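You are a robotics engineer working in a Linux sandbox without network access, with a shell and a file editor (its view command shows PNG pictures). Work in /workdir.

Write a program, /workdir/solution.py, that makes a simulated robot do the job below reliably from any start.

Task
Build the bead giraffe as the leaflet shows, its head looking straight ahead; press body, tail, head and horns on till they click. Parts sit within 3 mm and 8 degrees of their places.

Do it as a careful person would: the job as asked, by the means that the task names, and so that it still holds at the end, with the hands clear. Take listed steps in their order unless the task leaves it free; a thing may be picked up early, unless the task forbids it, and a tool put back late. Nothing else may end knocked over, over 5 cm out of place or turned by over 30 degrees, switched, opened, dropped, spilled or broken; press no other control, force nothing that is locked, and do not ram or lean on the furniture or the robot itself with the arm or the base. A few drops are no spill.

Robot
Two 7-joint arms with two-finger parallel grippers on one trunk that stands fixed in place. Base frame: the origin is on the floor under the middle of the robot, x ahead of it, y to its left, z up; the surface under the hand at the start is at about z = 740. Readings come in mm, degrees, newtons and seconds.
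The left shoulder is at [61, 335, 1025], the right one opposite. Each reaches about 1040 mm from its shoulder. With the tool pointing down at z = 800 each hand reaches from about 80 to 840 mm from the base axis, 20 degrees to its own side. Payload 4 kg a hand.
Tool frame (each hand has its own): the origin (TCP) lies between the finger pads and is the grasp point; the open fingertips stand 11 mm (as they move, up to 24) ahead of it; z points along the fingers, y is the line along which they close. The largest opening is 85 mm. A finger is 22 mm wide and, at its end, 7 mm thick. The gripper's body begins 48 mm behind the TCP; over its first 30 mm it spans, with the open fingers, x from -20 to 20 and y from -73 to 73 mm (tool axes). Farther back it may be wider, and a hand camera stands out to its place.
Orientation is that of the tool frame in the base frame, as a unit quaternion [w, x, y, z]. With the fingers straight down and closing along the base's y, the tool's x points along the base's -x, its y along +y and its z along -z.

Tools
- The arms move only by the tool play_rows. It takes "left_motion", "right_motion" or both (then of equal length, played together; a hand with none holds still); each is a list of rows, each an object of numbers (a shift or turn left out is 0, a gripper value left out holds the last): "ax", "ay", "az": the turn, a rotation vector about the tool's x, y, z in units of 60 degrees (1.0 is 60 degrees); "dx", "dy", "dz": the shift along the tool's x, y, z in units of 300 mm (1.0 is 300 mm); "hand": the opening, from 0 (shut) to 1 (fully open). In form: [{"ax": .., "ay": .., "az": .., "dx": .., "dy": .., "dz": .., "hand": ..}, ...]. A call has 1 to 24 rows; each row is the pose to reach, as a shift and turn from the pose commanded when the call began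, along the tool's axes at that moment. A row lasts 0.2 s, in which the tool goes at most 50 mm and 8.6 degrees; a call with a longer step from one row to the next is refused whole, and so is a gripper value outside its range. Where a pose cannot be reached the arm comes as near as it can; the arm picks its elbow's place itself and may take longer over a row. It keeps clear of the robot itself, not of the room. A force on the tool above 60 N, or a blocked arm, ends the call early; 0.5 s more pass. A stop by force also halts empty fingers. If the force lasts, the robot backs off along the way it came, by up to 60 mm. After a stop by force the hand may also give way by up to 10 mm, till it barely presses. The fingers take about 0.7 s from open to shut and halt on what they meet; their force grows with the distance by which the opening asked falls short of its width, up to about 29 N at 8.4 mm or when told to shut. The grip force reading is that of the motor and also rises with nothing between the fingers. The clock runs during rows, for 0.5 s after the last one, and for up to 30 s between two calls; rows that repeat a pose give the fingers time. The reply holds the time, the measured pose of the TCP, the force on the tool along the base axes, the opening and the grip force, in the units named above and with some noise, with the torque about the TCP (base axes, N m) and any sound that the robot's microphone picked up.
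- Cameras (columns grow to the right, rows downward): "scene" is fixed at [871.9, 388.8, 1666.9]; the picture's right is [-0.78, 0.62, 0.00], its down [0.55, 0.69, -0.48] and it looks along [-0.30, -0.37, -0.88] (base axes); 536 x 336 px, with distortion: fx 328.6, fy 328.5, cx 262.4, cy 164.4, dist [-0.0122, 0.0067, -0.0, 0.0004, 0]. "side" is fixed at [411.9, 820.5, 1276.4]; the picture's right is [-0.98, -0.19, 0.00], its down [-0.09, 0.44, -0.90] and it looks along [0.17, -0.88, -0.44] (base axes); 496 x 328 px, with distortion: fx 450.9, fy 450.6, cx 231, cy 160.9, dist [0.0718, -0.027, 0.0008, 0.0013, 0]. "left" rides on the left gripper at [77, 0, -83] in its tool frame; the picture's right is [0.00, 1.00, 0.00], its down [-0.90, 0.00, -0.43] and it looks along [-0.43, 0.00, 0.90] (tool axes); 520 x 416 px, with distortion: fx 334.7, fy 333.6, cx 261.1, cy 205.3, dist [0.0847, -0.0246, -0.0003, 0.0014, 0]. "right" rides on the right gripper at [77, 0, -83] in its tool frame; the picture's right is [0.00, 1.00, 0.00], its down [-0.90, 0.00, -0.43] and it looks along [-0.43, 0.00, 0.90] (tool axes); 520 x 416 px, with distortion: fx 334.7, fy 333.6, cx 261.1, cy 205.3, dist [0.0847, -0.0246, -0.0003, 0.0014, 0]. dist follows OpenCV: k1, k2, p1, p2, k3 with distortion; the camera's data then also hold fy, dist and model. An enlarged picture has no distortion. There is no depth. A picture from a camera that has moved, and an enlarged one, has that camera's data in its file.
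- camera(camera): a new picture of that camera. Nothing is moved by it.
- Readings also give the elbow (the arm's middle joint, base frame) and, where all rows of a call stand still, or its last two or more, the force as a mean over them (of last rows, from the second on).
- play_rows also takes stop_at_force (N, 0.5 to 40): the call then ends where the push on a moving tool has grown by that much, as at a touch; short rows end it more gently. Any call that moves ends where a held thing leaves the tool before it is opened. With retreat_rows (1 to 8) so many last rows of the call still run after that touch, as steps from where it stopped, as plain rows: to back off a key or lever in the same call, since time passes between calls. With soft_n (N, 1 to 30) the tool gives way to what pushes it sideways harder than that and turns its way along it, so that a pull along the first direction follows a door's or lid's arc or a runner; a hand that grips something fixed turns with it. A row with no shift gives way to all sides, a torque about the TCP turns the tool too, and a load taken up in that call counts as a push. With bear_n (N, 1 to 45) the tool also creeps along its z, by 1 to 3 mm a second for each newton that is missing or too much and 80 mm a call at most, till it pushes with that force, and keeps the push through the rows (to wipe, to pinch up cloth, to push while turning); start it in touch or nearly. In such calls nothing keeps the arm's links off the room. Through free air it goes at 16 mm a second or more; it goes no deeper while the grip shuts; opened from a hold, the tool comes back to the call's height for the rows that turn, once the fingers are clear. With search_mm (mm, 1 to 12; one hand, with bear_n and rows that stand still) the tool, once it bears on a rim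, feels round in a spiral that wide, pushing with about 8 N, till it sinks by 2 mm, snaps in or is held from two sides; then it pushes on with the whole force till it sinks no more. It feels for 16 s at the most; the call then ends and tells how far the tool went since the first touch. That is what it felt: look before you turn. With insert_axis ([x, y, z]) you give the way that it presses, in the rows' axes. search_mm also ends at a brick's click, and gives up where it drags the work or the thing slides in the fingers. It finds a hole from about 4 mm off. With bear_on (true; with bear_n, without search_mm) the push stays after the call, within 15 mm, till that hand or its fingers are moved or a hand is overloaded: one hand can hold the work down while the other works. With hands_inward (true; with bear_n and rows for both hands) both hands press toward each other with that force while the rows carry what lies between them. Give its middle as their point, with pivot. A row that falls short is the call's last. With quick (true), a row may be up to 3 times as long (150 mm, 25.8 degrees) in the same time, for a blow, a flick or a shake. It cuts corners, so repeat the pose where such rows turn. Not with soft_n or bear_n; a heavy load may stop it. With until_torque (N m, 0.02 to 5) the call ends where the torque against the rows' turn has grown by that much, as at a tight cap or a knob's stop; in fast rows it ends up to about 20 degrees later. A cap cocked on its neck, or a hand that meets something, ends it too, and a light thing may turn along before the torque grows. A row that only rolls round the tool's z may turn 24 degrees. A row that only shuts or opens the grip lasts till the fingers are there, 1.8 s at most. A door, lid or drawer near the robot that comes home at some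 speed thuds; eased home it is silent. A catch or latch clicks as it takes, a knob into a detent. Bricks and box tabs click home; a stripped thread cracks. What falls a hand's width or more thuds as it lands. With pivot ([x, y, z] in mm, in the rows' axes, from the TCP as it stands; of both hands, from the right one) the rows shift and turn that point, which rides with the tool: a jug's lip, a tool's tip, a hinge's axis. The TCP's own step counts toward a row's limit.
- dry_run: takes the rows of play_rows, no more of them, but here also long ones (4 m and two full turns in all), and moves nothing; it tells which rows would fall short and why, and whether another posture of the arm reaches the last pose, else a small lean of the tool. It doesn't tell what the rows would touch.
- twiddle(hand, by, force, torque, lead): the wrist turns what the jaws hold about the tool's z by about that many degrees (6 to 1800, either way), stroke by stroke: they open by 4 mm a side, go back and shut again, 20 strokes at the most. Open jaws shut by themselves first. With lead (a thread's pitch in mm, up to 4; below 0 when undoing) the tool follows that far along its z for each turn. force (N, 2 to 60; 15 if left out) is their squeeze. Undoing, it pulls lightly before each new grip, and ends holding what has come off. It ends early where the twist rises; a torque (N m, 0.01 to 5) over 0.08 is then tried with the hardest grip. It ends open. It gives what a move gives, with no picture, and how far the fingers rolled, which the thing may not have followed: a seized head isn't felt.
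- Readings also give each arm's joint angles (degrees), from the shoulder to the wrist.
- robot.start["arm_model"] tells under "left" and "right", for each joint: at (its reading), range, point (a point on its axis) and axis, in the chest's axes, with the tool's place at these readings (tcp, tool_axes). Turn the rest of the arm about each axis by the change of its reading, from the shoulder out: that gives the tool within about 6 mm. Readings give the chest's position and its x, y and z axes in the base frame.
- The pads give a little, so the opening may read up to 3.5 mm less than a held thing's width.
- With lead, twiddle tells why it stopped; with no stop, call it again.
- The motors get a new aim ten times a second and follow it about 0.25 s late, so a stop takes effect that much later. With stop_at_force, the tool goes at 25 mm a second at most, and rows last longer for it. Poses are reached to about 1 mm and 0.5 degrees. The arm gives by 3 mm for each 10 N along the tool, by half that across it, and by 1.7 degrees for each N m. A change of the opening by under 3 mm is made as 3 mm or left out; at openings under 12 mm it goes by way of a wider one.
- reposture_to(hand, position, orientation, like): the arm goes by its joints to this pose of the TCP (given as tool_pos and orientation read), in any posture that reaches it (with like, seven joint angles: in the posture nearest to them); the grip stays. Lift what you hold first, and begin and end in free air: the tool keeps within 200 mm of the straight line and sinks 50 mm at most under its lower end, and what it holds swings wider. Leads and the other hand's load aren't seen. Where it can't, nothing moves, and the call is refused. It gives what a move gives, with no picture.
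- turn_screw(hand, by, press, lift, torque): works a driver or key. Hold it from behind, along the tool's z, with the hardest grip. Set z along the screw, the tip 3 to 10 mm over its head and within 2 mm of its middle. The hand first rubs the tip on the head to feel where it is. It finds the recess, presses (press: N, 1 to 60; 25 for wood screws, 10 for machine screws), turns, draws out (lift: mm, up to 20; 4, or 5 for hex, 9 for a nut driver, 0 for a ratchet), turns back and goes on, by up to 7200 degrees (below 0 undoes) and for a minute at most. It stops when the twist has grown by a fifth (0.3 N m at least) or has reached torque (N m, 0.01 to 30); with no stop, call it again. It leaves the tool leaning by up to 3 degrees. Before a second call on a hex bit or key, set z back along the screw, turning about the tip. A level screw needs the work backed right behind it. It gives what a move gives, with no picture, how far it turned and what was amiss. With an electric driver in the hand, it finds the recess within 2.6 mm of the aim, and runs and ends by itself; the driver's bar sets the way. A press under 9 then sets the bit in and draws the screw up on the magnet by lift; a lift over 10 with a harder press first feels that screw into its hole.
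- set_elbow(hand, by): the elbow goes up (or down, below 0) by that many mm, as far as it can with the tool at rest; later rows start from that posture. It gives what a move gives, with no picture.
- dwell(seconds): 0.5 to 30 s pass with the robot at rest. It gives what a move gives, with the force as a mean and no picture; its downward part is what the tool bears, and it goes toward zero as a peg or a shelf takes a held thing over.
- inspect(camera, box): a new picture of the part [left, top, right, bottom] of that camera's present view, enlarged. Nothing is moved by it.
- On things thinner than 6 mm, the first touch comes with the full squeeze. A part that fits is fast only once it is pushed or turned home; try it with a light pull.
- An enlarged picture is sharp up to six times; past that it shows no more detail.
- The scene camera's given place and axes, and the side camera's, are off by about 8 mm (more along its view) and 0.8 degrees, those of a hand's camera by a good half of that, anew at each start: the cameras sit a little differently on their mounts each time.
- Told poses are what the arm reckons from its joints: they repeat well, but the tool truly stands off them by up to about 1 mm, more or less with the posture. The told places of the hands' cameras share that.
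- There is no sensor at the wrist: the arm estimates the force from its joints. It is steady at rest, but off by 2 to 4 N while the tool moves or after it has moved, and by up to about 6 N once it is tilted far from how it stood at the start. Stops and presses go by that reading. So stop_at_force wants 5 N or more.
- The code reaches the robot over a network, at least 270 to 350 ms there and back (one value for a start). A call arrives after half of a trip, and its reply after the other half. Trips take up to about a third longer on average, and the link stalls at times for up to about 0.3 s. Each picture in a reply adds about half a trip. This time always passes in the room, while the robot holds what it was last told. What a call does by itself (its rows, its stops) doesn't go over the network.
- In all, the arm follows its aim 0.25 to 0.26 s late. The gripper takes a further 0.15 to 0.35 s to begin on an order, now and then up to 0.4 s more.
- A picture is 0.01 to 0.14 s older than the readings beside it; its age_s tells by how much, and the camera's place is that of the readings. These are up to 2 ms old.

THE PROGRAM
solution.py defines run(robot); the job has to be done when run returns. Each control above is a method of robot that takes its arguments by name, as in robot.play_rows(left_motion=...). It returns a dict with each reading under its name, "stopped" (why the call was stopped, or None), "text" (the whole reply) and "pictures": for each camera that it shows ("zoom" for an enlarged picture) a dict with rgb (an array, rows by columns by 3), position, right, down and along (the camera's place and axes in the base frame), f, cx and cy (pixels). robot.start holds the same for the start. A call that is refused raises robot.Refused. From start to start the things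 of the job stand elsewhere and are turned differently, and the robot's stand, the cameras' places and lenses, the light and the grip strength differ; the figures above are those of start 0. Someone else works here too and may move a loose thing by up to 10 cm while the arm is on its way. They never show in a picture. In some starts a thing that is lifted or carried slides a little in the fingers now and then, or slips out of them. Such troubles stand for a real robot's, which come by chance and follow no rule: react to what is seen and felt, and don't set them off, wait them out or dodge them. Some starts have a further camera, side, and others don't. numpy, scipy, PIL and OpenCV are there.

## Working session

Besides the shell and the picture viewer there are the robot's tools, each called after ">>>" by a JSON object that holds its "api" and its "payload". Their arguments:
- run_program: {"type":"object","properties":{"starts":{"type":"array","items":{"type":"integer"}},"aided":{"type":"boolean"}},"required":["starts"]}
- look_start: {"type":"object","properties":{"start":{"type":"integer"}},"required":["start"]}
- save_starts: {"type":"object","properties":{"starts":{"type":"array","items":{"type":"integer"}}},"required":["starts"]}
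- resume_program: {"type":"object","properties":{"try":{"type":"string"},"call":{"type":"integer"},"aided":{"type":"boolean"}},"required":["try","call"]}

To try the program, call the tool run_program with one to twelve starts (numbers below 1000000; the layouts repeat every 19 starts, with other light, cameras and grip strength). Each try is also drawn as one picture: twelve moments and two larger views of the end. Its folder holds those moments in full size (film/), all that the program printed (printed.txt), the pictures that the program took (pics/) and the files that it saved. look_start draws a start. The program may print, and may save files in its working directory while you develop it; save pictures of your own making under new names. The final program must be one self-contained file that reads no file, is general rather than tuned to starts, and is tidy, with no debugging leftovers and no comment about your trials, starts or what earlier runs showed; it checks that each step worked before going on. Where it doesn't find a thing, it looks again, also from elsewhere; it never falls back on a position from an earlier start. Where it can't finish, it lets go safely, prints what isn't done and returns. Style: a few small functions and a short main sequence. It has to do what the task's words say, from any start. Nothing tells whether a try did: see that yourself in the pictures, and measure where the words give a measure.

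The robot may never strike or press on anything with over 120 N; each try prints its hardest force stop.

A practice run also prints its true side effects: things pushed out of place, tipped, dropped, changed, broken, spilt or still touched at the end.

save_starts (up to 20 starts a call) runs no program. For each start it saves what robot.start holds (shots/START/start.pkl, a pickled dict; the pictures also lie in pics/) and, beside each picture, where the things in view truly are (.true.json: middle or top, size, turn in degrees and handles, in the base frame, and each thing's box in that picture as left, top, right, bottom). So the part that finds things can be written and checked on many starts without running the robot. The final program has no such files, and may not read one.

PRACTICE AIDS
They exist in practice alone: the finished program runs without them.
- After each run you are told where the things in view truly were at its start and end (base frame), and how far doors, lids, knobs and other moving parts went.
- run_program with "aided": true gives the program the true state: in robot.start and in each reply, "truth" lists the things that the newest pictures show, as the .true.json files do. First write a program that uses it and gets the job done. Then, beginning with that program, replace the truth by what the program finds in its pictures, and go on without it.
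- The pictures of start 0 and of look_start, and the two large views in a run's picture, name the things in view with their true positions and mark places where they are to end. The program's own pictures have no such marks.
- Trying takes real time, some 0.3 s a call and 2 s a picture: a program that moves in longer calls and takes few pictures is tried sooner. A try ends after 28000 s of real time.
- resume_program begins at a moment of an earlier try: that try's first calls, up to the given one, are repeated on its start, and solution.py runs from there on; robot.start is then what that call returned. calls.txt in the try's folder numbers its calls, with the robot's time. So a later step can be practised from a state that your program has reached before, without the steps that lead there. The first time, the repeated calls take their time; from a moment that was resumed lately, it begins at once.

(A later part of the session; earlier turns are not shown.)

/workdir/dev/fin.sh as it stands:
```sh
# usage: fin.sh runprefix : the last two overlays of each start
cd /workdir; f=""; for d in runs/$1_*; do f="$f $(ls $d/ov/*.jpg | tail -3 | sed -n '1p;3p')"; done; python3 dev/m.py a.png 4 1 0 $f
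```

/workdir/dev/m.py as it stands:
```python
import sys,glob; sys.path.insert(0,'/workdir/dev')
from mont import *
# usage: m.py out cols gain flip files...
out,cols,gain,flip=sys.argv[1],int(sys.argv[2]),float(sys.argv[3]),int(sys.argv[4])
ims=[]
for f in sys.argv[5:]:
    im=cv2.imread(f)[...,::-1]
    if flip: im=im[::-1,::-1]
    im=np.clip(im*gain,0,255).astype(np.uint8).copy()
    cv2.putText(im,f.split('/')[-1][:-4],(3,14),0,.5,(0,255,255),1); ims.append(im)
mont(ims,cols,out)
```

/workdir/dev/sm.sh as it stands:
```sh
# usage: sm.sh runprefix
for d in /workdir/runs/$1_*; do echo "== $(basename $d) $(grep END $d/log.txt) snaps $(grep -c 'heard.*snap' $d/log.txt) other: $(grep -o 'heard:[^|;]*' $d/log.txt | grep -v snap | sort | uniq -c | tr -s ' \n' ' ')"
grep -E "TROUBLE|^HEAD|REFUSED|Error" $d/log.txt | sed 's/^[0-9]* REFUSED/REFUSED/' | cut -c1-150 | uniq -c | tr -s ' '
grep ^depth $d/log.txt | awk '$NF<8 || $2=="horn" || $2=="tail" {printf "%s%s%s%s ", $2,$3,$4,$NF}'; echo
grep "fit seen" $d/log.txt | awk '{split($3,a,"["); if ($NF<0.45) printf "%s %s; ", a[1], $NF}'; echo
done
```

View /workdir/v/a.png

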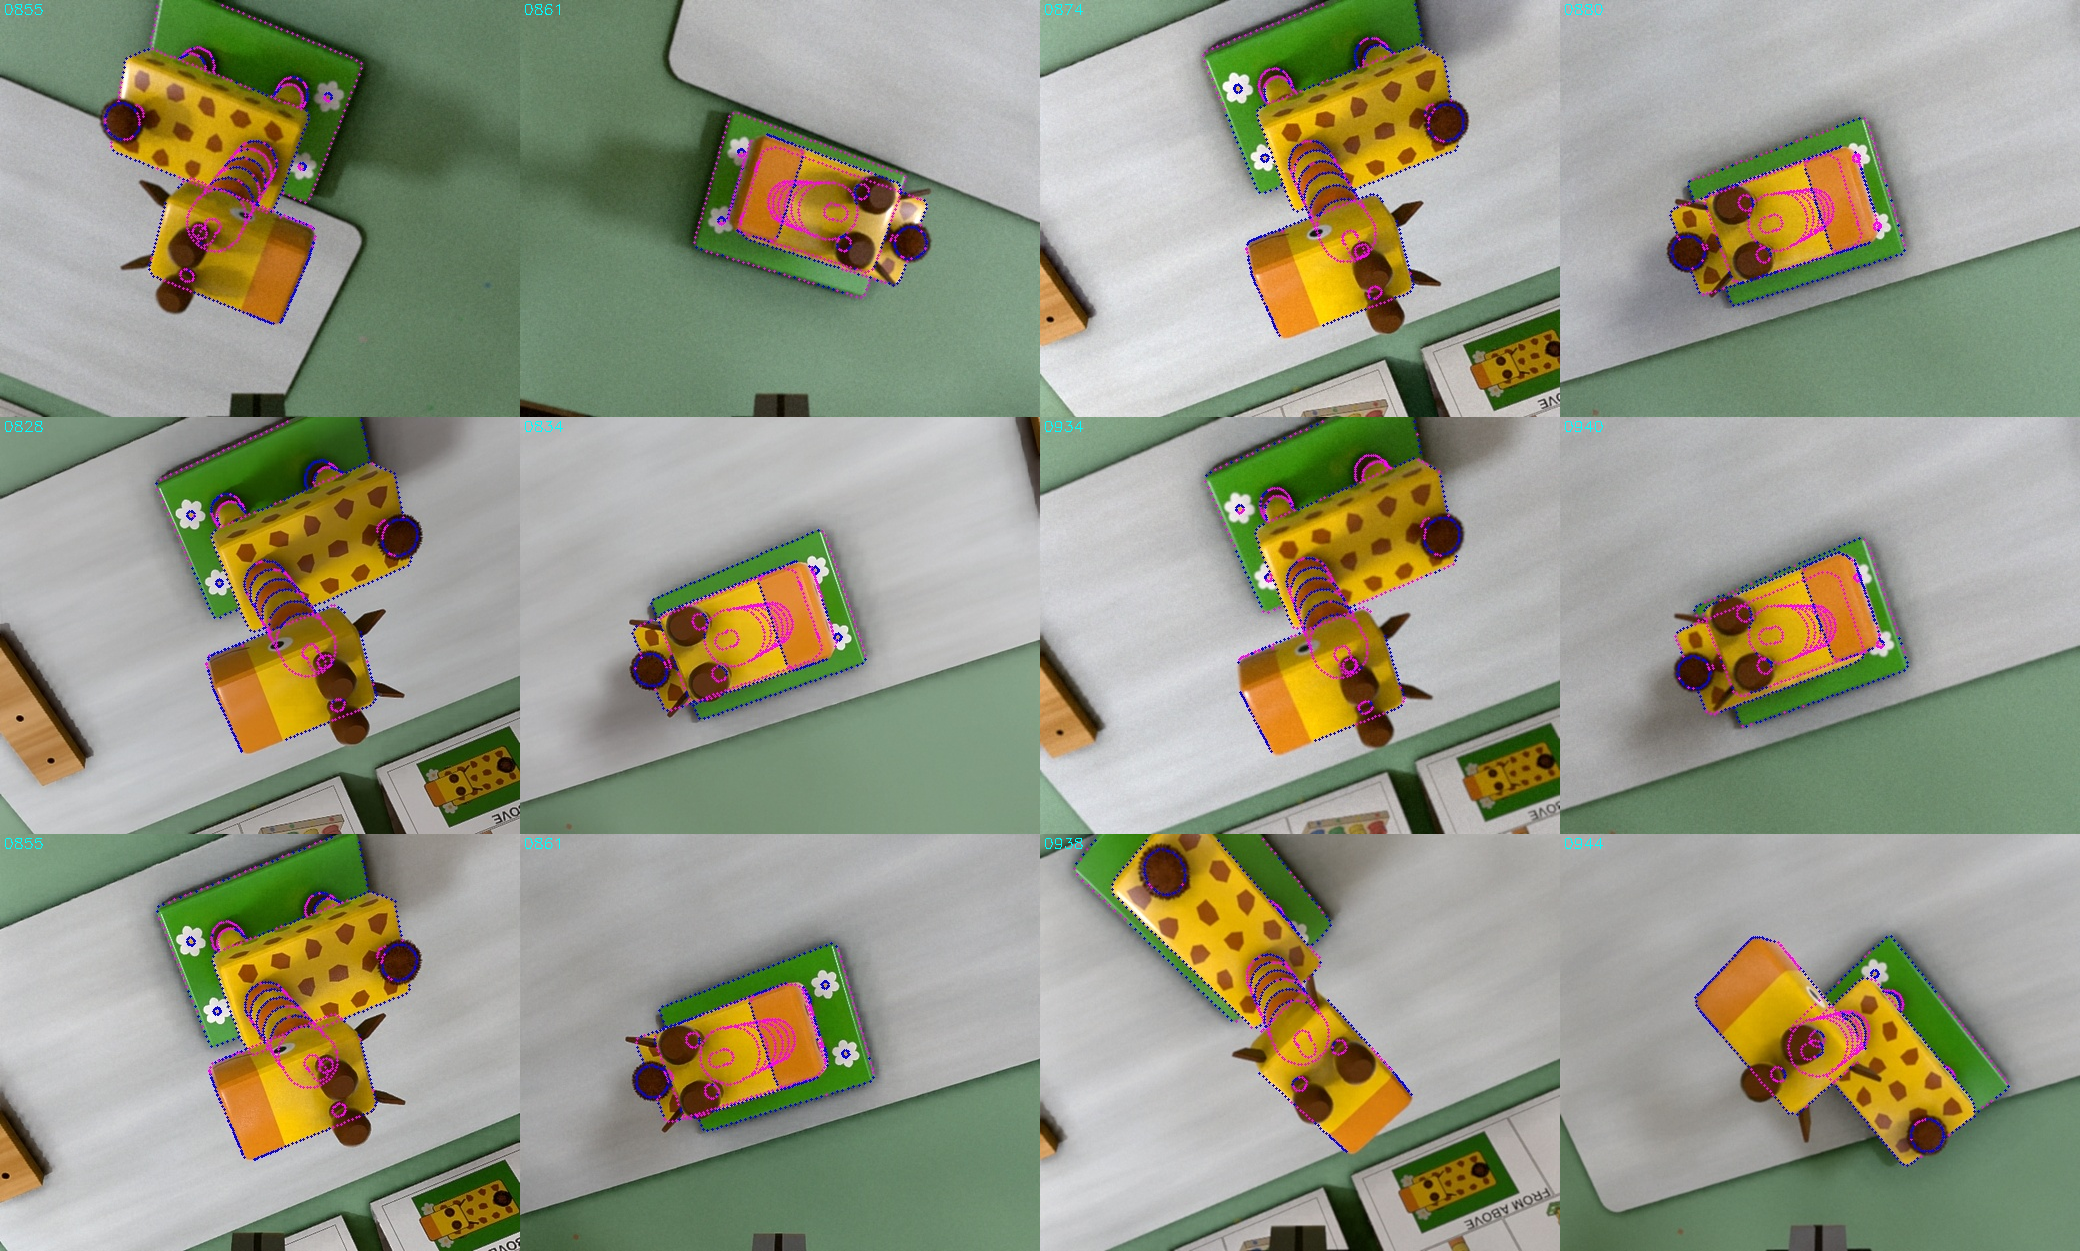

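```bash
cd /workdir; for s in 44 45 47; do echo "=== $s"; grep -v "^  fit fitted" runs/041_start$s/log.txt | grep -B9 -A12 TROUBLE | cut -c1-250; done
```

```text
=== 44
453 t866 shift>pick>glide r 6 [459.4 148.5 797.8] F [ 1.1 -2.8  0. ] o 22.7 J-93,-58,-142,90,13,22,100 
454 t869 shift>pick>feel r 10 [475.1 148.2 779.6] F [ 0.2 -4.4 -1.4] o 22.7 J-95,-60,-142,89,13,21,100 
455 t871 shift>pick>grip r 3 [476.3 148.5 780.1] F [ 0.9 -5.1 -0.7] o 5.9 J-96,-60,-142,89,13,21,100 
456 t873 shift>pick>glide r 7 [475.2 149.1 804.9] F [ 1.2 -3.7 -2.5] o 5.9 J-96,-57,-142,89,14,23,102 
457 dry set_down>travel>in_reach right hand would fall short: row 11 (row 11: the arm would meet the robot's body; short by 18.0 mm and 0.0 degrees; another posture of the arm reaches the last pose)
458 dry set_down>travel>in_reach right hand would fall short: row 13 (row 13: the arm would meet the robot's body; short by 21.0 mm and 0.0 degrees; another posture of the arm reaches the last pose)
459 dry set_down>travel>in_reach right hand would fall short: row 14 (row 14: the arm would meet the robot's body; short by 16.0 mm and 0.0 degrees; another posture of the arm reaches the last pose)
460 dry set_down>travel>in_reach right hand would fall short: row 16 (row 16: the arm would meet the robot's body; short by 16.0 mm and 0.0 degrees; another posture of the arm reaches the last pose)
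461 dry set_down>travel>in_reach right hand would fall short: row 18 (row 18: the arm would meet the robot's body; short by 17.0 mm and 0.0 degrees; another posture of the arm reaches the last pose)
TROUBLE there is no way to set the body down
462 t876 recover>empty_hands>grip r 3 [475.2 148.9 804.7] F [ 1.3 -3.6 -2.5] o 5.9 J-96,-57,-142,89,14,23,102 
464 t882 empty_hands>park>travel r 20 [ 426.2 -105.8 1042.6] F [ 3.2 -1.7 -3.5] o 5.9 J-95,-17,-132,99,15,60,112 
465 t885 empty_hands>park>travel r 13 [ 342.4 -440.5 1056.9] F [ 0.3 -0.1 -1.9] o 5.9 J-128,-7,-99,103,-4,76,140 
466 reposture_to recover>empty_hands>park 
468 t894 put_back>set_down>travel r 20 [ 473.4  137.  1051.2] F [ 1.3 -3.8 -5. ] o 5.9 J36,45,-61,74,78,88,82 
469 t897 put_back>set_down>travel r 10 [475.8 149.1 936.9] F [ 2.6 -3.4 -3.3] o 5.9 J36,52,-57,84,86,80,68 
470 t902 put_back>set_down>feel r 24 [476.1 149.2 848.8] F [ 1.1 -2.9 -3.3] o 5.9 J38,60,-52,88,93,75,59 
471 t906 put_back>set_down>feel r 16 [475.6 148.  791.5] F [ 1.8 -2.8 -1.7] o 5.9 J39,65,-49,88,97,73,54 
472 t910 put_back>set_down>feel r 13 [476.  148.2 780. ] F [ 2.2 -2.7 -0.1] o 5.9 J40,66,-48,89,98,73,52 stopped in row 13 (right hand): the force on the tool changed by as much as was asked; the commanded pose now lies on the row's line, as far alon
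473 t911 put_back>set_down>glide r 2 [476.2 148.3 780.2] F [ 2.1 -2.3 -0.5] o 5.9 J40,66,-48,88,98,73,53 
474 t913 set_down>let_go>grip r 3 [476.  148.3 780. ] F [ 1.8 -2.2 -0.9] o 15.9 J40,66,-48,88,98,73,53 
475 t916 put_back>set_down>glide r 8 [440.  148.9 822.3] F [ 1.3 -1.3 -1.9] o 15.9 J42,61,-50,91,93,76,52 
=== 45
427 inspect seen>zoom>zoom 
  fit seen leg[569.2  37.8 804.5] y-89.8 t0.0 s0.00 moved [-1.   0.3  0. ] [-0. -0. -0.] match 0.82
CHECKPOINT 427 8 leg
  plan_mount cpu0 l c0.1 w54 tip[-12.3   0.   12.5] lean20/20 b56 body[580.4 220.  764. ] y150.1 t0.0 s0.65
429 t844 use>park>travel r 20 [ 386.5 -336.9 1054.3] F [ 0.9 -0.7  1. ] o 26.8 J-61,37,-101,99,36,90,85 
430 t846 use>park>travel r 5 [ 343.3 -442.8 1054.6] F [-0.3 -1.7  0.8] o 26.8 J-83,38,-106,103,37,92,82 
431 t848 pick>spread>grip l 3 [ 342.2  442.2 1055. ] F [-1.  -1.1  0.4] o 70.8 J-86,35,-105,103,35,90,86 
432 dry pick>travel>in_reach left hand would fall short: row 4 (row 4: joint 6 at its end (1 is at the shoulder); short by 14.0 mm and 4.0 degrees; another posture of the arm reaches the last pose)
433 dry pick>travel>in_reach left hand would fall short: row 5, 6 (row 5: joint 6 at its end (1 is at the shoulder); short by 43.0 mm and 13.0 degrees; another posture of the arm reaches the last pose)
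TROUBLE there is no way to the body
434 reposture_to persist>recover>park 
  plan_mount cpu0 l c0.6 w54 tip[-34.   0.  12.] lean0/0 b44 body[580.4 220.  764. ] y150.1 t0.0 s0.65
435 t851 pick>spread>grip l 3 [ 342.3  442.2 1055. ] F [-0.9 -1.1  0.4] o 70.8 J-86,35,-105,103,35,90,86 
437 t856 mount>pick>travel l 20 [608.3 203.5 926.9] F [-1.7 -2.3 -0.1] o 70.8 J-10,48,-48,70,35,76,-7 
438 t858 mount>pick>travel l 5 [608.4 203.3 832.2] F [-2.8 -1.4 -0.4] o 70.8 J-10,55,-46,77,40,65,-11 
439 inspect pick>zoom>zoom 
  fit pick body[580.1 220.  764. ] y150.4 t0.0 s0.65 moved [-0.3  0.  -0. ] [-0.  -0.   0.3] match 0.84
440 t861 mount>pick>glide l 6 [609.  203.5 801.4] F [-3.2 -0.9  0.3] o 70.8 J-9,57,-44,78,41,62,-12 
441 t863 mount>pick>feel l 9 [608.3 203.3 777.7] F [-1.5 -1.7  0.7] o 70.8 J-8,59,-42,79,42,59,-13 
442 t866 mount>pick>grip l 3 [608.4 203.4 778.1] F [-1.8 -1.7  0.4] o 54.0 J-8,59,-42,79,42,59,-13 
443 t868 mount>pick>glide l 7 [609.1 203.4 802.6] F [-2.4 -1.1 -3.4] o 54.0 J-9,57,-44,78,42,62,-12 
445 t873 engage>approach>travel l 20 [592.1  98.3 907.1] F [-1.  -2.  -1.5] o 54.0 J9,47,-29,67,22,71,-84 
=== 47
416 t785 pick>spread>travel l 4 [573.5 397.8 826. ] F [ 1.1 -1.5  0.8] o 16.1 J-70,112,-87,70,17,73,100 
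417 t787 pick>spread>grip l 3 [573.5 397.7 825.9] F [ 1.1 -1.4  0.8] o 71.5 J-70,112,-87,70,17,73,100 
419 t792 mount>pick>travel l 20 [366.1 365.  800.3] F [ 0.9 -1.1  0. ] o 71.5 J-59,69,-78,112,52,73,87 
420 t796 mount>pick>travel l 16 [522.5 309.3 829.1] F [-1.3 -0.1  0.3] o 71.5 J-38,59,-77,119,89,66,84 
421 inspect pick>zoom>zoom 
  fit pick body[560.4 314.9 764. ] y20.6 t0.0 s0.73 moved [ 0.8 -3.3 -0. ] [ 0.  -0.   5.5] match 0.39
422 t799 mount>pick>glide l 6 [535.2 305.9 800.9] F [-0.9  0.9  3.2] o 71.5 J-34,62,-72,117,92,66,76 
423 t801 mount>pick>feel l 10 [535.8 304.8 799.8] F [-1.9  0.6  5. ] o 72.0 J-34,62,-73,117,92,66,76 stopped in row 5 (left hand): the force on the tool changed by as much as was asked; the commanded pose now lies on the row's line, as far along as t
424 t803 mount>pick>glide l 6 [524.7 303.3 827.7] F [-0.7  1.4  0.6] o 71.5 J-34,58,-75,118,88,68,76 
TROUBLE the fingers met something near the body
426 t806 orbit>visit>travel l 13 [501.4 324.2 959.8] F [-0.2  1.1  0.8] o 71.5 J-54,52,-99,114,70,72,106 
427 inspect orbit>zoom>zoom 
429 t811 orbit>visit>travel l 15 [494.5 361.  957. ] F [-0.5  0.5  1.7] o 71.5 J-48,49,-83,94,49,82,70 
430 inspect orbit>zoom>zoom 
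432 t817 orbit>visit>travel l 20 [544.2 317.8 966.2] F [-0.8  1.1  0.3] o 71.5 J-28,37,-50,84,28,73,-32 
433 t818 orbit>visit>travel l 2 [544.6 317.1 967.4] F [0.3 1.1 0.4] o 71.5 J-28,37,-51,84,29,73,-36 
434 inspect orbit>zoom>zoom 
436 t823 orbit>visit>travel l 15 [431.8 330.1 930.2] F [-0.3  2.3 -0.3] o 71.5 J-37,12,-42,123,15,34,-85 
437 inspect orbit>zoom>zoom 
CLOSER [559.6 318.2 764. ] 260 out ['orange[538.1 208.9 754. ] y-4.0 t0.0 s0.83', 'yellow[587.4 228.  754. ] y2.7 t0.0 s0.85', 'body[559.6 318.2 764. ] y15.1 t0.0 s0.73'] in ['orange[538.5 209.4 754. ] y9.0 t0.0 s0.71', 'yellow[587.3 228.5 754. ] y7.
  plan_mount cpu0 l c0.1 w54 tip[-12.3   0.   12.5] lean20/20 b55 body[564.5 310.1 764. ] y31.0 t0.0 s0.77
438 t826 pick>spread>grip l 3 [431.9 330.2 930.3] F [-0.4  2.3 -0.3] o 71.5 J-37,12,-42,123,15,34,-85 
```

```bash
cd /workdir; echo "=== 46"; grep -v "^  fit fitted" runs/041_start46/log.txt | grep -B8 -A3 TROUBLE | cut -c1-250; echo == 41; grep -v "^  fit" runs/039_start41/log.txt | grep -E -B2 -A1 "J(-?[0-9]+,){5}-" | cut -c1-170 | head -70
```

```text
=== 46
  fit pick horn[ 726.3 -443.6  748. ] y139.5 t77.1 s0.68 moved [ 0.2 -0.1  0. ] [0.  0.  0.3] match 0.78
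790 t1604 mount>pick>glide r 6 [ 730.  -445.1  791.7] F [-2.4 -2.2 -0.1] o 29.2 J-23,69,-45,48,45,73,-51 
791 t1606 mount>pick>feel r 9 [ 731.1 -446.4  768. ] F [-1.8 -1.1  0.5] o 29.2 J-23,71,-44,48,46,71,-51 
792 t1608 mount>pick>grip r 3 [ 731.1 -446.3  768.1] F [-1.9 -1.2  1.6] o 12.7 J-23,71,-44,48,46,71,-51 
793 t1610 mount>pick>glide r 7 [ 731.3 -446.2  793.1] F [-2.5 -0.1 -1.4] o 12.7 J-23,69,-44,47,44,73,-50 
795 t1616 approach>visit>travel r 20 [ 656.1 -265.8  797.7] F [-1.1 -0.7  1.6] o 12.7 J-13,60,-44,72,45,64,-76 
796 t1617 approach>visit>travel r 2 [ 656.4 -265.8  792.9] F [-1.1 -0.8  1.1] o 12.7 J-13,60,-44,72,45,63,-76 
798 t1619 engage>approach>travel r 20 [ 656.6 -266.   941.2] F [-3.8 -1.2 -1.8] o 0.0 J-13,51,-49,61,39,80,-70 stopped in row 7 (right hand): the held thing left the tool; the commanded pose is now the measured one
TROUBLE the horn slipped
799 t1621 recover>empty_hands>grip r 3 [ 656.6 -266.   941.2] F [-1.8 -0.3 -0.8] o 0.0 J-13,51,-49,61,39,81,-70 
801 t1626 orbit>visit>travel r 20 [ 625.  -280.2  955. ] F [-0.9 -0.3  0.6] o 0.0 J-30,52,-75,83,60,75,35 
802 t1630 orbit>visit>travel r 14 [ 597.2 -276.8  958.7] F [-2.2  0.1 -2.9] o 0.0 J-38,56,-90,97,73,74,110 
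--
855 inspect pick>zoom>zoom 
  fit pick horn[ 497.5 -471.4  746.1] y-175.9 t90.1 s0.71 moved [ 0.7 -0.4  0. ] [ 0.  -0.  -0.2] match 0.74
856 t1744 mount>pick>glide r 6 [ 491.4 -470.9  790.4] F [-0.3  0.8 -0.8] o 28.9 J-0,38,30,115,-48,31,-111 
857 t1747 mount>pick>feel r 9 [ 494.9 -470.9  767.2] F [-1.1 -2.9  0.8] o 28.9 J-3,41,26,115,-52,28,-107 
858 t1749 mount>pick>grip r 3 [ 495.  -471.   767.4] F [-1.  -2.8  0.9] o 12.7 J-3,41,26,115,-52,28,-107 
859 t1751 mount>pick>glide r 7 [ 495.2 -470.8  791.8] F [-2.8 -1.1 -1.3] o 12.7 J-0,38,30,114,-48,31,-111 
861 t1756 approach>visit>travel r 20 [ 504.9 -421.5  832.1] F [-1.9 -1.8 -2.2] o 12.7 J-4,31,13,113,-21,29,-54 
862 t1759 approach>visit>travel r 20 [ 513.9 -381.2  831.4] F [-2.2 -1.2 -1.9] o 0.0 J-12,31,-5,112,1,28,-6 stopped in row 12 (right hand): the held thing left the tool; the commanded pose is now the measured one
TROUBLE the horn slipped
863 t1761 recover>empty_hands>grip r 3 [ 514.  -381.5  831.3] F [-2.6 -0.1  0.1] o 0.0 J-12,31,-5,112,1,28,-6 
865 t1766 orbit>visit>travel r 20 [ 486.9 -383.1  957.2] F [-2.9 -0.2 -1.8] o 0.0 J-27,15,-23,111,9,42,71 
866 t1770 orbit>visit>travel r 16 [ 455.1 -374.9  958.7] F [-2.1 -0.3 -0.9] o 0.0 J-47,10,-46,121,16,33,160 
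== 41
873 t1808 approach>visit>travel r 20 [ 523.2 -251.6  822.6] F [-1.6  0.4  5.7] o 12.8 J-48,60,-30,123,-88,39,-85 
874 t1812 approach>visit>travel r 16 [ 473.4 -178.   788.6] F [-1.5 -0.5  5.5] o 12.8 J-42,64,-36,132,-117,28,-154 
876 t1818 engage>approach>travel r 20 [ 413.9 -100.2 1070.6] F [-1.7  1.6  3. ] o 12.8 J-55,62,-112,118,-134,-41,-132 
877 t1822 engage>approach>travel r 20 [ 366.   -23.5 1056.1] F [-1.5  0.9  2.7] o 12.8 J-13,67,-122,98,-120,-90,-28 
878 t1825 engage>approach>travel r 5 [ 386.   -18.7 1058.1] F [-1.6  0.4  2.1] o 12.8 J-8,66,-122,93,-116,-98,-9 
880 t1828 line_up>visit>travel r 8 [ 335.1  -18.1 1073.2] F [-0.3  0.3  1.3] o 12.8 J-7,62,-124,98,-120,-96,-16 
881 inspect sight_load>zoom>zoom 
LOAD horn 881 mouth [-0.5  0.8  0. ] turn [ 0.2  0.1 -0. ] m 0.64
883 t1833 line_up>visit>travel r 8 [ 386.3  -17.7 1044.8] F [-1.3  0.6  3.2] o 12.8 J-8,67,-121,96,-115,-96,-10 
884 inspect sight_giraffe>zoom>zoom 
885 inspect sight_giraffe>zoom>zoom 
886 t1836 mount>engage>glide r 2 [ 387.1  -16.7 1042.9] F [-2.   0.2  3.6] o 12.8 J-8,67,-121,96,-115,-96,-10 
887 t1838 mount>engage>glide r 6 [ 386.7  -15.7 1030.5] F [-0.1  1.2  3.5] o 12.8 J-8,68,-120,97,-114,-95,-11 
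888 t1841 mount>engage>feel r 19 [ 386.7  -16.5 1025. ] F [-0.7  2.   2.8] o 12.8 J-8,69,-120,98,-113,-95,-11 stopped in row 13 (right hand): the force on the tool change
depth horn (0, 0) -2.0 -2.0
889 t1843 mount>engage>glide r 6 [ 387.7  -16.3 1043.3] F [-1.9  1.3  0.6] o 12.8 J-8,67,-121,95,-115,-96,-9 
891 t1846 line_up>visit>travel r 8 [ 336.9  -15.8 1072.9] F [-1.5  0.1  1.8] o 12.8 J-7,62,-124,98,-120,-96,-16 
892 inspect sight_load>zoom>zoom 
LOAD horn 892 mouth [3.1 0.1 0. ] turn [ 0.  -0.2 -0. ] m 0.60
894 t1852 line_up>visit>travel r 8 [ 387.1  -18.9 1046.5] F [-1.   1.2  2.5] o 12.8 J-8,67,-121,95,-115,-96,-10 
895 inspect sight_giraffe>zoom>zoom 
896 inspect sight_giraffe>zoom>zoom 
897 t1855 mount>engage>glide r 2 [ 387.3  -20.  1044.6] F [-0.3  1.3  2.1] o 12.8 J-8,67,-121,96,-115,-96,-10 
898 t1857 mount>engage>glide r 6 [ 387.1  -19.7 1032.5] F [-1.2  1.3  1.7] o 12.8 J-9,68,-120,97,-114,-95,-10 
899 t1862 mount>engage>feel r 19 [ 387.1  -20.3 1017.4] F [-0.6  0.8  1.6] o 12.8 J-9,69,-119,99,-113,-94,-10 
depth horn (0, 0) 7.7 7.7
900 t1863 build>mount>feel r 1 [ 387.2  -19.9 1016.6] F [-0.9  0.8  3.6] o 12.8 J-9,69,-119,99,-113,-93,-11 
901 t1864 build>mount>glide r 2 [ 387.2  -20.1 1016.7] F [-0.7  0.9  2.5] o 12.8 J-9,69,-119,99,-113,-94,-11 
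902 t1866 mount>let_go>grip r 3 [ 387.2  -20.  1016.7] F [-0.8  0.8  1.7] o 22.4 J-9,69,-119,99,-113,-94,-11 
903 t1868 build>mount>glide r 7 [ 386.8  -20.7 1049.6] F [-1.1  0.8 -0.1] o 22.4 J-9,66,-121,95,-116,-96,-9 
904 t1871 press>spread>grip r 3 [ 386.9  -19.7 1049.7] F [-0.6  0.8  0.8] o 0.0 J-8,67,-121,95,-116,-96,-9 
906 t1876 build>press>travel r 20 [ 380.8   -9.1 1054.6] F [-1.5  1.1  1. ] o 0.0 J-4,44,-90,83,-138,-88,-114 
907 t1879 build>press>travel r 12 [ 387.2   -5.7 1059.4] F [-0.9  0.6 -0.8] o 0.0 J9,34,-64,77,-150,-88,-175 
908 inspect sight_giraffe>zoom>zoom 
909 inspect sight_giraffe>zoom>zoom 
910 t1883 build>press>glide r 7 [ 385.8   -9.5 1041.1] F [-0.7  0.8  1.4] o 0.0 J8,34,-64,80,-150,-84,-175 
911 t1888 build>press>feel r 20 [ 385.8   -8.9 1030.1] F [-0.8  0.1  1.7] o 0.0 J8,34,-62,82,-151,-82,-175 stopped in row 18 (right hand): the force on the tool changed b
touch [-0.   0.5  1.4]
912 t1890 build>press>push r 3 [ 385.9   -8.9 1029.7] F [-1.9 -0.9  6.9] o 0.0 J9,33,-62,82,-150,-82,-176 
913 t1891 build>press>push r 3 [ 385.3   -9.1 1029.3] F [-1.3 -1.5 11.9] o 0.0 J9,33,-62,82,-150,-82,-176 
914 t1892 build>press>push r 3 [ 385.6  -10.  1027.9] F [-2.6 -2.4 16.8] o 0.0 J9,33,-62,82,-150,-82,-176 heard: snap
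touch [-0.2 -0.6 -0.8] [-2.6 -2.4 16.8]
915 t1895 build>press>glide r 8 [ 385.3   -9.9 1058.5] F [-1.2  0.1 -1.3] o 0.0 J9,32,-62,78,-152,-87,-174 
916 inspect seen>zoom>zoom 
CHECKPOINT 916 19 horn
918 t1900 use>park>travel r 16 [ 341.3 -441.5 1053.1] F [-0.6 -0.7  1.9] o 0.0 J-84,36,-106,103,-144,-91,-97 
919 t1905 use>park>unflip r 20 [ 555.4 -322.4 1565.9] F [-1.4 -0.8  6.7] o 0.0 J-88,29,-101,103,-141,48,-109 
```

>>> {"api": "run_program", "payload": {"starts": [49,50,51,52,53,54]}}

```text
start 49: the program ran to its end; ended at 1987 s after 955 calls; force stops 0; side effects: none; picture: runs/042_start49/film.png
truly, at the start (base frame, mm): giraffe base middle [487.0, 46.0, 792.0], turned -13.0 degrees; hoof bead middle [493.0, 197.0, 750.0], turned 99.0 degrees; leg bead middle [663.0, 178.0, 768.0], turned 1.0 degrees; hoof bead middle [471.0, -106.0, 748.0], turned 56.0 degrees; leg bead middle [745.0, 229.0, 768.0], turned 164.0 degrees; hoof bead middle [567.0, 217.0, 754.0], turned 48.0 degrees; leg bead middle [761.0, 165.0, 768.0], turned 163.0 degrees; hoof bead middle [617.0, -59.0, 754.0], turned -174.0 degrees; leg bead middle [714.0, 78.0, 768.0], turned -45.0 degrees; neck bead middle [503.0, -226.0, 751.0], turned -61.0 degrees; neck bead middle [363.0, -97.0, 748.0], turned -20.0 degrees; neck bead middle [597.0, -105.0, 754.0], turned -25.0 degrees; neck bead middle [538.0, -118.0, 754.0], turned -83.0 degrees; neck bead middle [654.0, 57.0, 754.0], turned 161.0 degrees; neck bead middle [672.0, 2.0, 754.0], turned -147.0 degrees; giraffe body middle [764.0, 77.0, 773.0], turned -16.0 degrees
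truly, at the end (base frame, mm): giraffe base middle [419.0, 39.0, 787.0], turned -15.0 degrees; hoof bead middle [384.0, 34.0, 768.0], turned 103.0 degrees; leg bead middle [456.0, 49.0, 798.0], turned -158.0 degrees; hoof bead middle [456.0, 49.0, 768.0], turned 94.0 degrees; leg bead middle [391.0, 61.0, 798.0], turned 42.0 degrees; hoof bead middle [391.0, 61.0, 768.0], turned 42.0 degrees; leg bead middle [384.0, 34.0, 798.0], turned 36.0 degrees; hoof bead middle [446.0, 12.0, 768.0], turned 42.0 degrees; leg bead middle [446.0, 12.0, 798.0], turned -174.0 degrees; neck bead middle [452.0, 31.0, 930.0], turned 67.0 degrees; neck bead middle [451.0, 31.0, 882.0], turned -111.0 degrees; neck bead middle [451.0, 31.0, 866.0], turned -76.0 degrees; neck bead middle [451.0, 31.0, 914.0], turned 158.0 degrees; neck bead middle [451.0, 31.0, 898.0], turned -37.0 degrees; neck bead middle [451.0, 31.0, 946.0], turned 52.0 degrees; giraffe body middle [419.0, 39.0, 894.0], turned -15.0 degrees
The giraffe is built.

start 50: the program ran to its end; ended at 1862 s after 937 calls; force stops 0; side effects: none; picture: runs/042_start50/film.png
truly, at the start (base frame, mm): giraffe base middle [484.0, -86.0, 791.0], turned -156.0 degrees; hoof bead middle [612.0, 39.0, 754.0], turned -133.0 degrees; leg bead middle [709.0, 78.0, 768.0], turned -146.0 degrees; hoof bead middle [531.0, 81.0, 754.0], turned 63.0 degrees; leg bead middle [741.0, -9.0, 768.0], turned 138.0 degrees; hoof bead middle [462.0, -188.0, 748.0], turned -77.0 degrees; leg bead middle [639.0, -75.0, 768.0], turned -139.0 degrees; hoof bead middle [352.0, 61.0, 748.0], turned -146.0 degrees; leg bead middle [754.0, 29.0, 768.0], turned -145.0 degrees; neck bead middle [496.0, 28.0, 748.0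], turned 2.0 degrees; neck bead middle [521.0, -197.0, 754.0], turned -81.0 degrees; neck bead middle [617.0, -35.0, 754.0], turned -15.0 degrees; neck bead middle [445.0, 63.0, 748.0], turned -102.0 degrees; neck bead middle [656.0, 53.0, 754.0], turned 106.0 degrees; neck bead middle [784.0, -79.0, 754.0], turned -154.0 degrees; giraffe body middle [778.0, -285.0, 773.0], turned 70.0 degrees
truly, at the end (base frame, mm): giraffe base middle [422.0, -76.0, 787.0], turned -151.0 degrees; hoof bead middle [444.0, -47.0, 768.0], turned 172.0 degrees; leg bead middle [458.0, -72.0, 798.0], turned 31.0 degrees; hoof bead middle [458.0, -72.0, 768.0], turned 41.0 degrees; leg bead middle [385.0, -76.0, 798.0], turned -8.0 degrees; hoof bead middle [403.0, -108.0, 768.0], turned 143.0 degrees; leg bead middle [403.0, -108.0, 798.0], turned -37.0 degrees; hoof bead middle [384.0, -76.0, 768.0], turned 87.0 degrees; leg bead middle [444.0, -47.0, 798.0], turned -67.0 degrees; neck bead middle [393.0, -92.0, 866.0], turned 54.0 degrees; neck bead middle [393.0, -92.0, 914.0], turned -84.0 degrees; neck bead middle [393.0, -92.0, 898.0], turned -115.0 degrees; neck bead middle [394.0, -92.0, 882.0], turned -52.0 degrees; neck bead middle [394.0, -92.0, 930.0], turned -47.0 degrees; neck bead middle [394.0, -92.0, 946.0], turned -69.0 degrees; giraffe body middle [422.0, -76.0, 894.0], turned -151.0 degrees
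The giraffe is built.

start 51: the program ran to its end; ended at 2327 s after 1195 calls; force stops 0; side effects: none; picture: runs/042_start51/film.png
truly, at the start (base frame, mm): giraffe base middle [550.0, 87.0, 793.0], turned 50.0 degrees; hoof bead middle [524.0, 305.0, 754.0], turned -84.0 degrees; leg bead middle [753.0, 149.0, 768.0], turned -4.0 degrees; hoof bead middle [356.0, 81.0, 748.0], turned -62.0 degrees; leg bead middle [703.0, 230.0, 768.0], turned -30.0 degrees; hoof bead middle [563.0, 203.0, 754.0], turned -163.0 degrees; leg bead middle [596.0, 258.0, 768.0], turned -35.0 degrees; hoof bead middle [445.0, 267.0, 750.0], turned 89.0 degrees; leg bead middle [696.0, 306.0, 768.0], turned -12.0 degrees; neck bead middle [543.0, 247.0, 754.0], turned 14.0 degrees; neck bead middle [412.0, 50.0, 748.0], turned -117.0 degrees; neck bead middle [561.0, -56.0, 754.0], turned -177.0 degrees; neck bead middle [405.0, 148.0, 748.0], turned -74.0 degrees; neck bead middle [739.0, -27.0, 754.0], turned -100.0 degrees; neck bead middle [753.0, 33.0, 754.0], turned -161.0 degrees; giraffe body middle [685.0, 125.0, 819.0], turned -84.0 degrees
truly, at the end (base frame, mm): giraffe base middle [553.0, 84.0, 793.0], turned 50.0 degrees; hoof bead middle [521.0, 68.0, 774.0], turned 48.0 degrees; leg bead middle [521.0, 68.0, 804.0], turned 36.0 degrees; hoof bead middle [588.0, 97.0, 774.0], turned -94.0 degrees; leg bead middle [589.0, 97.0, 804.0], turned 78.0 degrees; hoof bead middle [560.0, 122.0, 774.0], turned -123.0 degrees; leg bead middle [560.0, 121.0, 804.0], turned 125.0 degrees; hoof bead middle [542.0, 50.0, 774.0], turned -4.0 degrees; leg bead middle [543.0, 50.0, 804.0], turned 77.0 degrees; neck bead middle [574.0, 109.0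, 904.0], turned 116.0 degrees; neck bead middle [574.0, 109.0, 888.0], turned -24.0 degrees; neck bead middle [574.0, 109.0, 872.0], turned 156.0 degrees; neck bead middle [574.0, 109.0, 920.0], turned -107.0 degrees; neck bead middle [574.0, 109.0, 936.0], turned -95.0 degrees; neck bead middle [574.0, 109.0, 952.0], turned -79.0 degrees; giraffe body middle [553.0, 84.0, 900.0], turned 50.0 degrees
The giraffe is built.

start 52: the program ran to its end; ended at 1615 s after 834 calls; force stops 0; side effects: none; picture: runs/042_start52/film.png
truly, at the start (base frame, mm): giraffe base middle [535.0, -95.0, 793.0], turned -90.0 degrees; hoof bead middle [412.0, 4.0, 748.0], turned -43.0 degrees; leg bead middle [747.0, -132.0, 768.0], turned -122.0 degrees; hoof bead middle [451.0, -118.0, 750.0], turned -70.0 degrees; leg bead middle [651.0, -111.0, 768.0], turned -128.0 degrees; hoof bead middle [589.0, 132.0, 754.0], turned -2.0 degrees; leg bead middle [743.0, 107.0, 768.0], turned -153.0 degrees; hoof bead middle [445.0, 102.0, 748.0], turned 16.0 degrees; leg bead middle [654.0, 130.0, 768.0], turned -78.0 degrees; neck bead middle [346.0, -185.0, 748.0], turned -63.0 degrees; neck bead middle [475.0, -315.0, 754.0], turned -109.0 degrees; neck bead middle [529.0, 52.0, 754.0], turned 102.0 degrees; neck bead middle [395.0, -339.0, 748.0], turned 70.0 degrees; neck bead middle [612.0, 10.0, 754.0], turned 117.0 degrees; neck bead middle [624.0, -187.0, 754.0], turned -165.0 degrees; giraffe body middle [721.0, -23.0, 783.0], turned -90.0 degrees
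truly, at the end (base frame, mm): giraffe base middle [535.0, -94.0, 793.0], turned -89.0 degrees; hoof bead middle [555.0, -126.0, 774.0], turned 61.0 degrees; leg bead middle [517.0, -127.0, 804.0], turned 80.0 degrees; hoof bead middle [520.0, -61.0, 774.0], turned -56.0 degrees; leg bead middle [555.0, -126.0, 804.0], turned -135.0 degrees; hoof bead middle [548.0, -60.0, 774.0], turned -21.0 degrees; leg bead middle [521.0, -62.0, 804.0], turned 105.0 degrees; hoof bead middle [517.0, -127.0, 774.0], turned 11.0 degrees; leg bead middle [549.0, -60.0, 804.0], turned 12.0 degrees; neck bead middle [536.0, -127.0, 936.0], turned -156.0 degrees; neck bead middle [536.0, -127.0, 920.0], turned -123.0 degrees; neck bead middle [536.0, -127.0, 904.0], turned -88.0 degrees; neck bead middle [536.0, -127.0, 952.0], turned -180.0 degrees; neck bead middle [536.0, -127.0, 872.0], turned 31.0 degrees; neck bead middle [536.0, -127.0, 888.0], turned -109.0 degrees; giraffe body middle [535.0, -94.0, 900.0], turned -89.0 degrees
The giraffe is built.

start 53: the program ran to its end; ended at 2089 s after 1070 calls; force stops 0; side effects: none; picture: runs/042_start53/film.png
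truly, at the start (base frame, mm): giraffe base middle [585.0, 5.0, 793.0], turned -90.0 degrees; hoof bead middle [592.0, 114.0, 754.0], turned -71.0 degrees; leg bead middle [662.0, -27.0, 768.0], turned 48.0 degrees; hoof bead middle [471.0, 172.0, 748.0], turned 168.0 degrees; leg bead middle [639.0, 164.0, 768.0], turned 36.0 degrees; hoof bead middle [404.0, 204.0, 748.0], turned 9.0 degrees; leg bead middle [787.0, -71.0, 768.0], turned 58.0 degrees; hoof bead middle [418.0, 7.0, 748.0], turned -19.0 degrees; leg bead middle [667.0, 118.0, 768.0], turned -38.0 degrees; neck bead middle [435.0, -210.0, 748.0], turned 97.0 degrees; neck bead middle [530.0, -195.0, 754.0], turned 131.0 degrees; neck bead middle [500.0, -8.0, 751.0], turned -64.0 degrees; neck bead middle [445.0, -51.0, 748.0], turned 103.0 degrees; neck bead middle [738.0, -71.0, 754.0], turned -105.0 degrees; neck bead middle [744.0, -180.0, 754.0], turned -11.0 degrees; giraffe body middle [709.0, 38.0, 773.0], turned 25.0 degrees
truly, at the end (base frame, mm): giraffe base middle [578.0, -3.0, 793.0], turned -88.0 degrees; hoof bead middle [599.0, -34.0, 774.0], turned 167.0 degrees; leg bead middle [599.0, -35.0, 804.0], turned 174.0 degrees; hoof bead middle [591.0, 31.0, 774.0], turned -62.0 degrees; leg bead middle [591.0, 31.0, 804.0], turned 8.0 degrees; hoof bead middle [563.0, 30.0, 774.0], turned -8.0 degrees; leg bead middle [563.0, 30.0, 804.0], turned 9.0 degrees; hoof bead middle [561.0, -36.0, 774.0], turned 126.0 degrees; leg bead middle [561.0, -36.0, 804.0], turned -78.0 degrees; neck bead middle [580.0, -35.0, 904.0], turned 37.0 degrees; neck bead middle [579.0, -35.0, 920.0], turned 11.0 degrees; neck bead middle [579.0, -35.0, 936.0], turned 159.0 degrees; neck bead middle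 [579.0, -36.0, 888.0], turned -143.0 degrees; neck bead middle [579.0, -35.0, 872.0], turned -87.0 degrees; neck bead middle [580.0, -35.0, 952.0], turned 24.0 degrees; giraffe body middle [578.0, -3.0, 900.0], turned -88.0 degrees
The giraffe is built.

start 54: the program ran to its end; ended at 1702 s after 849 calls; force stops 0; side effects: none; picture: runs/042_start54/film.png
truly, at the start (base frame, mm): giraffe base middle [530.0, -61.0, 793.0], turned 92.0 degrees; hoof bead middle [390.0, 37.0, 748.0], turned -16.0 degrees; leg bead middle [655.0, 116.0, 768.0], turned -20.0 degrees; hoof bead middle [534.0, 239.0, 754.0], turned 44.0 degrees; leg bead middle [780.0, 191.0, 758.0], turned 142.0 degrees; hoof bead middle [451.0, 129.0, 751.0], turned -125.0 degrees; leg bead middle [626.0, 42.0, 768.0], turned -93.0 degrees; hoof bead middle [521.0, 134.0, 754.0], turned 12.0 degrees; leg bead middle [660.0, 223.0, 768.0], turned 38.0 degrees; neck bead middle [464.0, -233.0, 754.0], turned -33.0 degrees; neck bead middle [368.0, -89.0, 748.0], turned 32.0 degrees; neck bead middle [452.0, -185.0, 751.0], turned -53.0 degrees; neck bead middle [333.0, -170.0, 748.0], turned -132.0 degrees; neck bead middle [669.0, 152.0, 754.0], turned 0.0 degrees; neck bead middle [669.0, -193.0, 754.0], turned 64.0 degrees; giraffe body middle [685.0, 25.0, 819.0], turned -84.0 degrees
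truly, at the end (base frame, mm): giraffe base middle [531.0, -66.0, 793.0], turned 93.0 degrees; hoof bead middle [510.0, -34.0, 774.0], turned 140.0 degrees; leg bead middle [548.0, -32.0, 804.0], turned 130.0 degrees; hoof bead middle [519.0, -99.0, 774.0], turned -9.0 degrees; leg bead middle [547.0, -98.0, 804.0], turned 70.0 degrees; hoof bead middle [547.0, -98.0, 774.0], turned 84.0 degrees; leg bead middle [510.0, -34.0, 804.0], turned -19.0 degrees; hoof bead middle [548.0, -32.0, 774.0], turned 102.0 degrees; leg bead middle [520.0, -99.0, 804.0], turned -97.0 degrees; neck bead middle [529.0, -33.0, 872.0], turned -55.0 degrees; neck bead middle [529.0, -33.0, 888.0], turned 150.0 degrees; neck bead middle [530.0, -33.0, 936.0], turned 28.0 degrees; neck bead middle [529.0, -33.0, 952.0], turned -142.0 degrees; neck bead middle [529.0, -33.0, 904.0], turned 135.0 degrees; neck bead middle [529.0, -33.0, 920.0], turned -98.0 degrees; giraffe body middle [531.0, -66.0, 900.0], turned 93.0 degrees
The giraffe is built.
```

```bash
cd /workdir; cp -r src src_042; bash dev/sm.sh 042; bash dev/fin.sh 042; for s in 49 50 51 52 53 54; do echo == $s; grep -cE "leant|leaned" runs/042_start$s/log.txt; grep -E "REFUSED|fell short" runs/042_start$s/log.txt | cut -c1-200; grep -c " dry " runs/042_start$s/log.txt;  grep -oE "J-?[0-9]+(,-?[0-9]+){6}" runs/042_start$s/log.txt | tr -d J | awk -F, '{if($6<0)n++; if($6<m6||NR==1)m6=$6; if($2<m2||NR==1)m2=$2} END{print "negJ6",n+0,"minJ6",m6,"minJ2",m2}'; done
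```

```text
== 042_start49 END real 1685 cpu 155 MB 286 snaps 5 other: 
 1 HEAD 3 0.63 0.57 [-0.1 0.8 -0. ] 0.3
tail(0,0)7.8 head(0,0)5.8 horn(0,0)7.0 horn(0,0)8.3 
hoof 0.43; yellow 0.40; 
== 042_start50 END real 1536 cpu 99 MB 279 snaps 5 other: 
 1 TROUBLE the body is not where it was
 1 HEAD 3 0.55 0.43 [0.2 0.2 1. ] -0.3
leg(0,0)0.4 leg(0,0)1.1 tail(0,0)-1.6 tail(0,0)7.5 head(0,0)5.1 horn(0,0)-4.6 horn(0,0)0.7 horn(0.8,0)7.7 horn(0,0)6.8 
hoof 0.41; hoof 0.44; yellow 0.43; 
== 042_start51 END real 2069 cpu 185 MB 285 snaps 5 other: 
 1 TROUBLE the yellow has slid in the fingers
 1 HEAD 3 0.64 0.51 [ 0.2 -0. 0.1] 0.5
leg(0,0)3.4 body(0,0)3.6 body(0,0)-0.3 body(0.8,0)7.6 tail(0,0)-0.2 tail(0,0)1.1 tail(0.8,0)-0.8 tail(-0.8,0)0.2 tail(0,0.9)0.1 tail(0,-0.9)7.9 yellow(0,0)-0.3 yellow(0,0)7.5 head(0,0)-1.2 head(0,0)5.6 horn(0,0)-2.2 horn(0,0)7.7 horn(0,0)-0.4 horn(0,0)8.2 

== 042_start52 END real 1352 cpu 88 MB 285 snaps 5 other: 
 1 HEAD 3 0.62 0.56 [-0.6 -0.5 1. ] 0.3
tail(0,0)0.1 tail(0,0)8.4 head(0,0)6.3 horn(0,0)-0.8 horn(0,0)8.0 horn(0,0)7.8 
yellow 0.44; 
== 042_start53 END real 1749 cpu 125 MB 285 snaps 5 other: 
 1 TROUBLE the body is not where it was
 1 TROUBLE the left arm was stopped: stopped in row 7 (left hand): the arm was blocked; the commanded pose is now the measured one
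 1 HEAD 3 0.64 0.53 [-0.4 -0.6 0.3] -0.9
leg(0,0)1.9 tail(0,0)1.2 tail(0,0)8.1 yellow(0,0)2.8 head(0,0)5.6 horn(0,0)-1.7 horn(0,0)7.9 horn(0,0)8.0 
yellow 0.44; yellow 0.40; 
== 042_start54 END real 1429 cpu 97 MB 282 snaps 5 other: 
 1 TROUBLE there is no way to the tail
 1 HEAD 3 0.63 0.56 [0.3 0. 0.3] 0.7
body(0,0)7.7 tail(0,0)7.8 head(0,0)6.1 horn(0,0)7.7 horn(0,0)7.2 
hoof 0.43; 
== 49
0
0
negJ6 0 minJ6 18 minJ2 -52
== 50
0
0
negJ6 0 minJ6 18 minJ2 -58
== 51
0
0
negJ6 8 minJ6 -38 minJ2 -52
== 52
0
0
negJ6 0 minJ6 22 minJ2 -46
== 53
2
0
negJ6 0 minJ6 27 minJ2 -6
== 54
0
2
negJ6 0 minJ6 20 minJ2 -48
```

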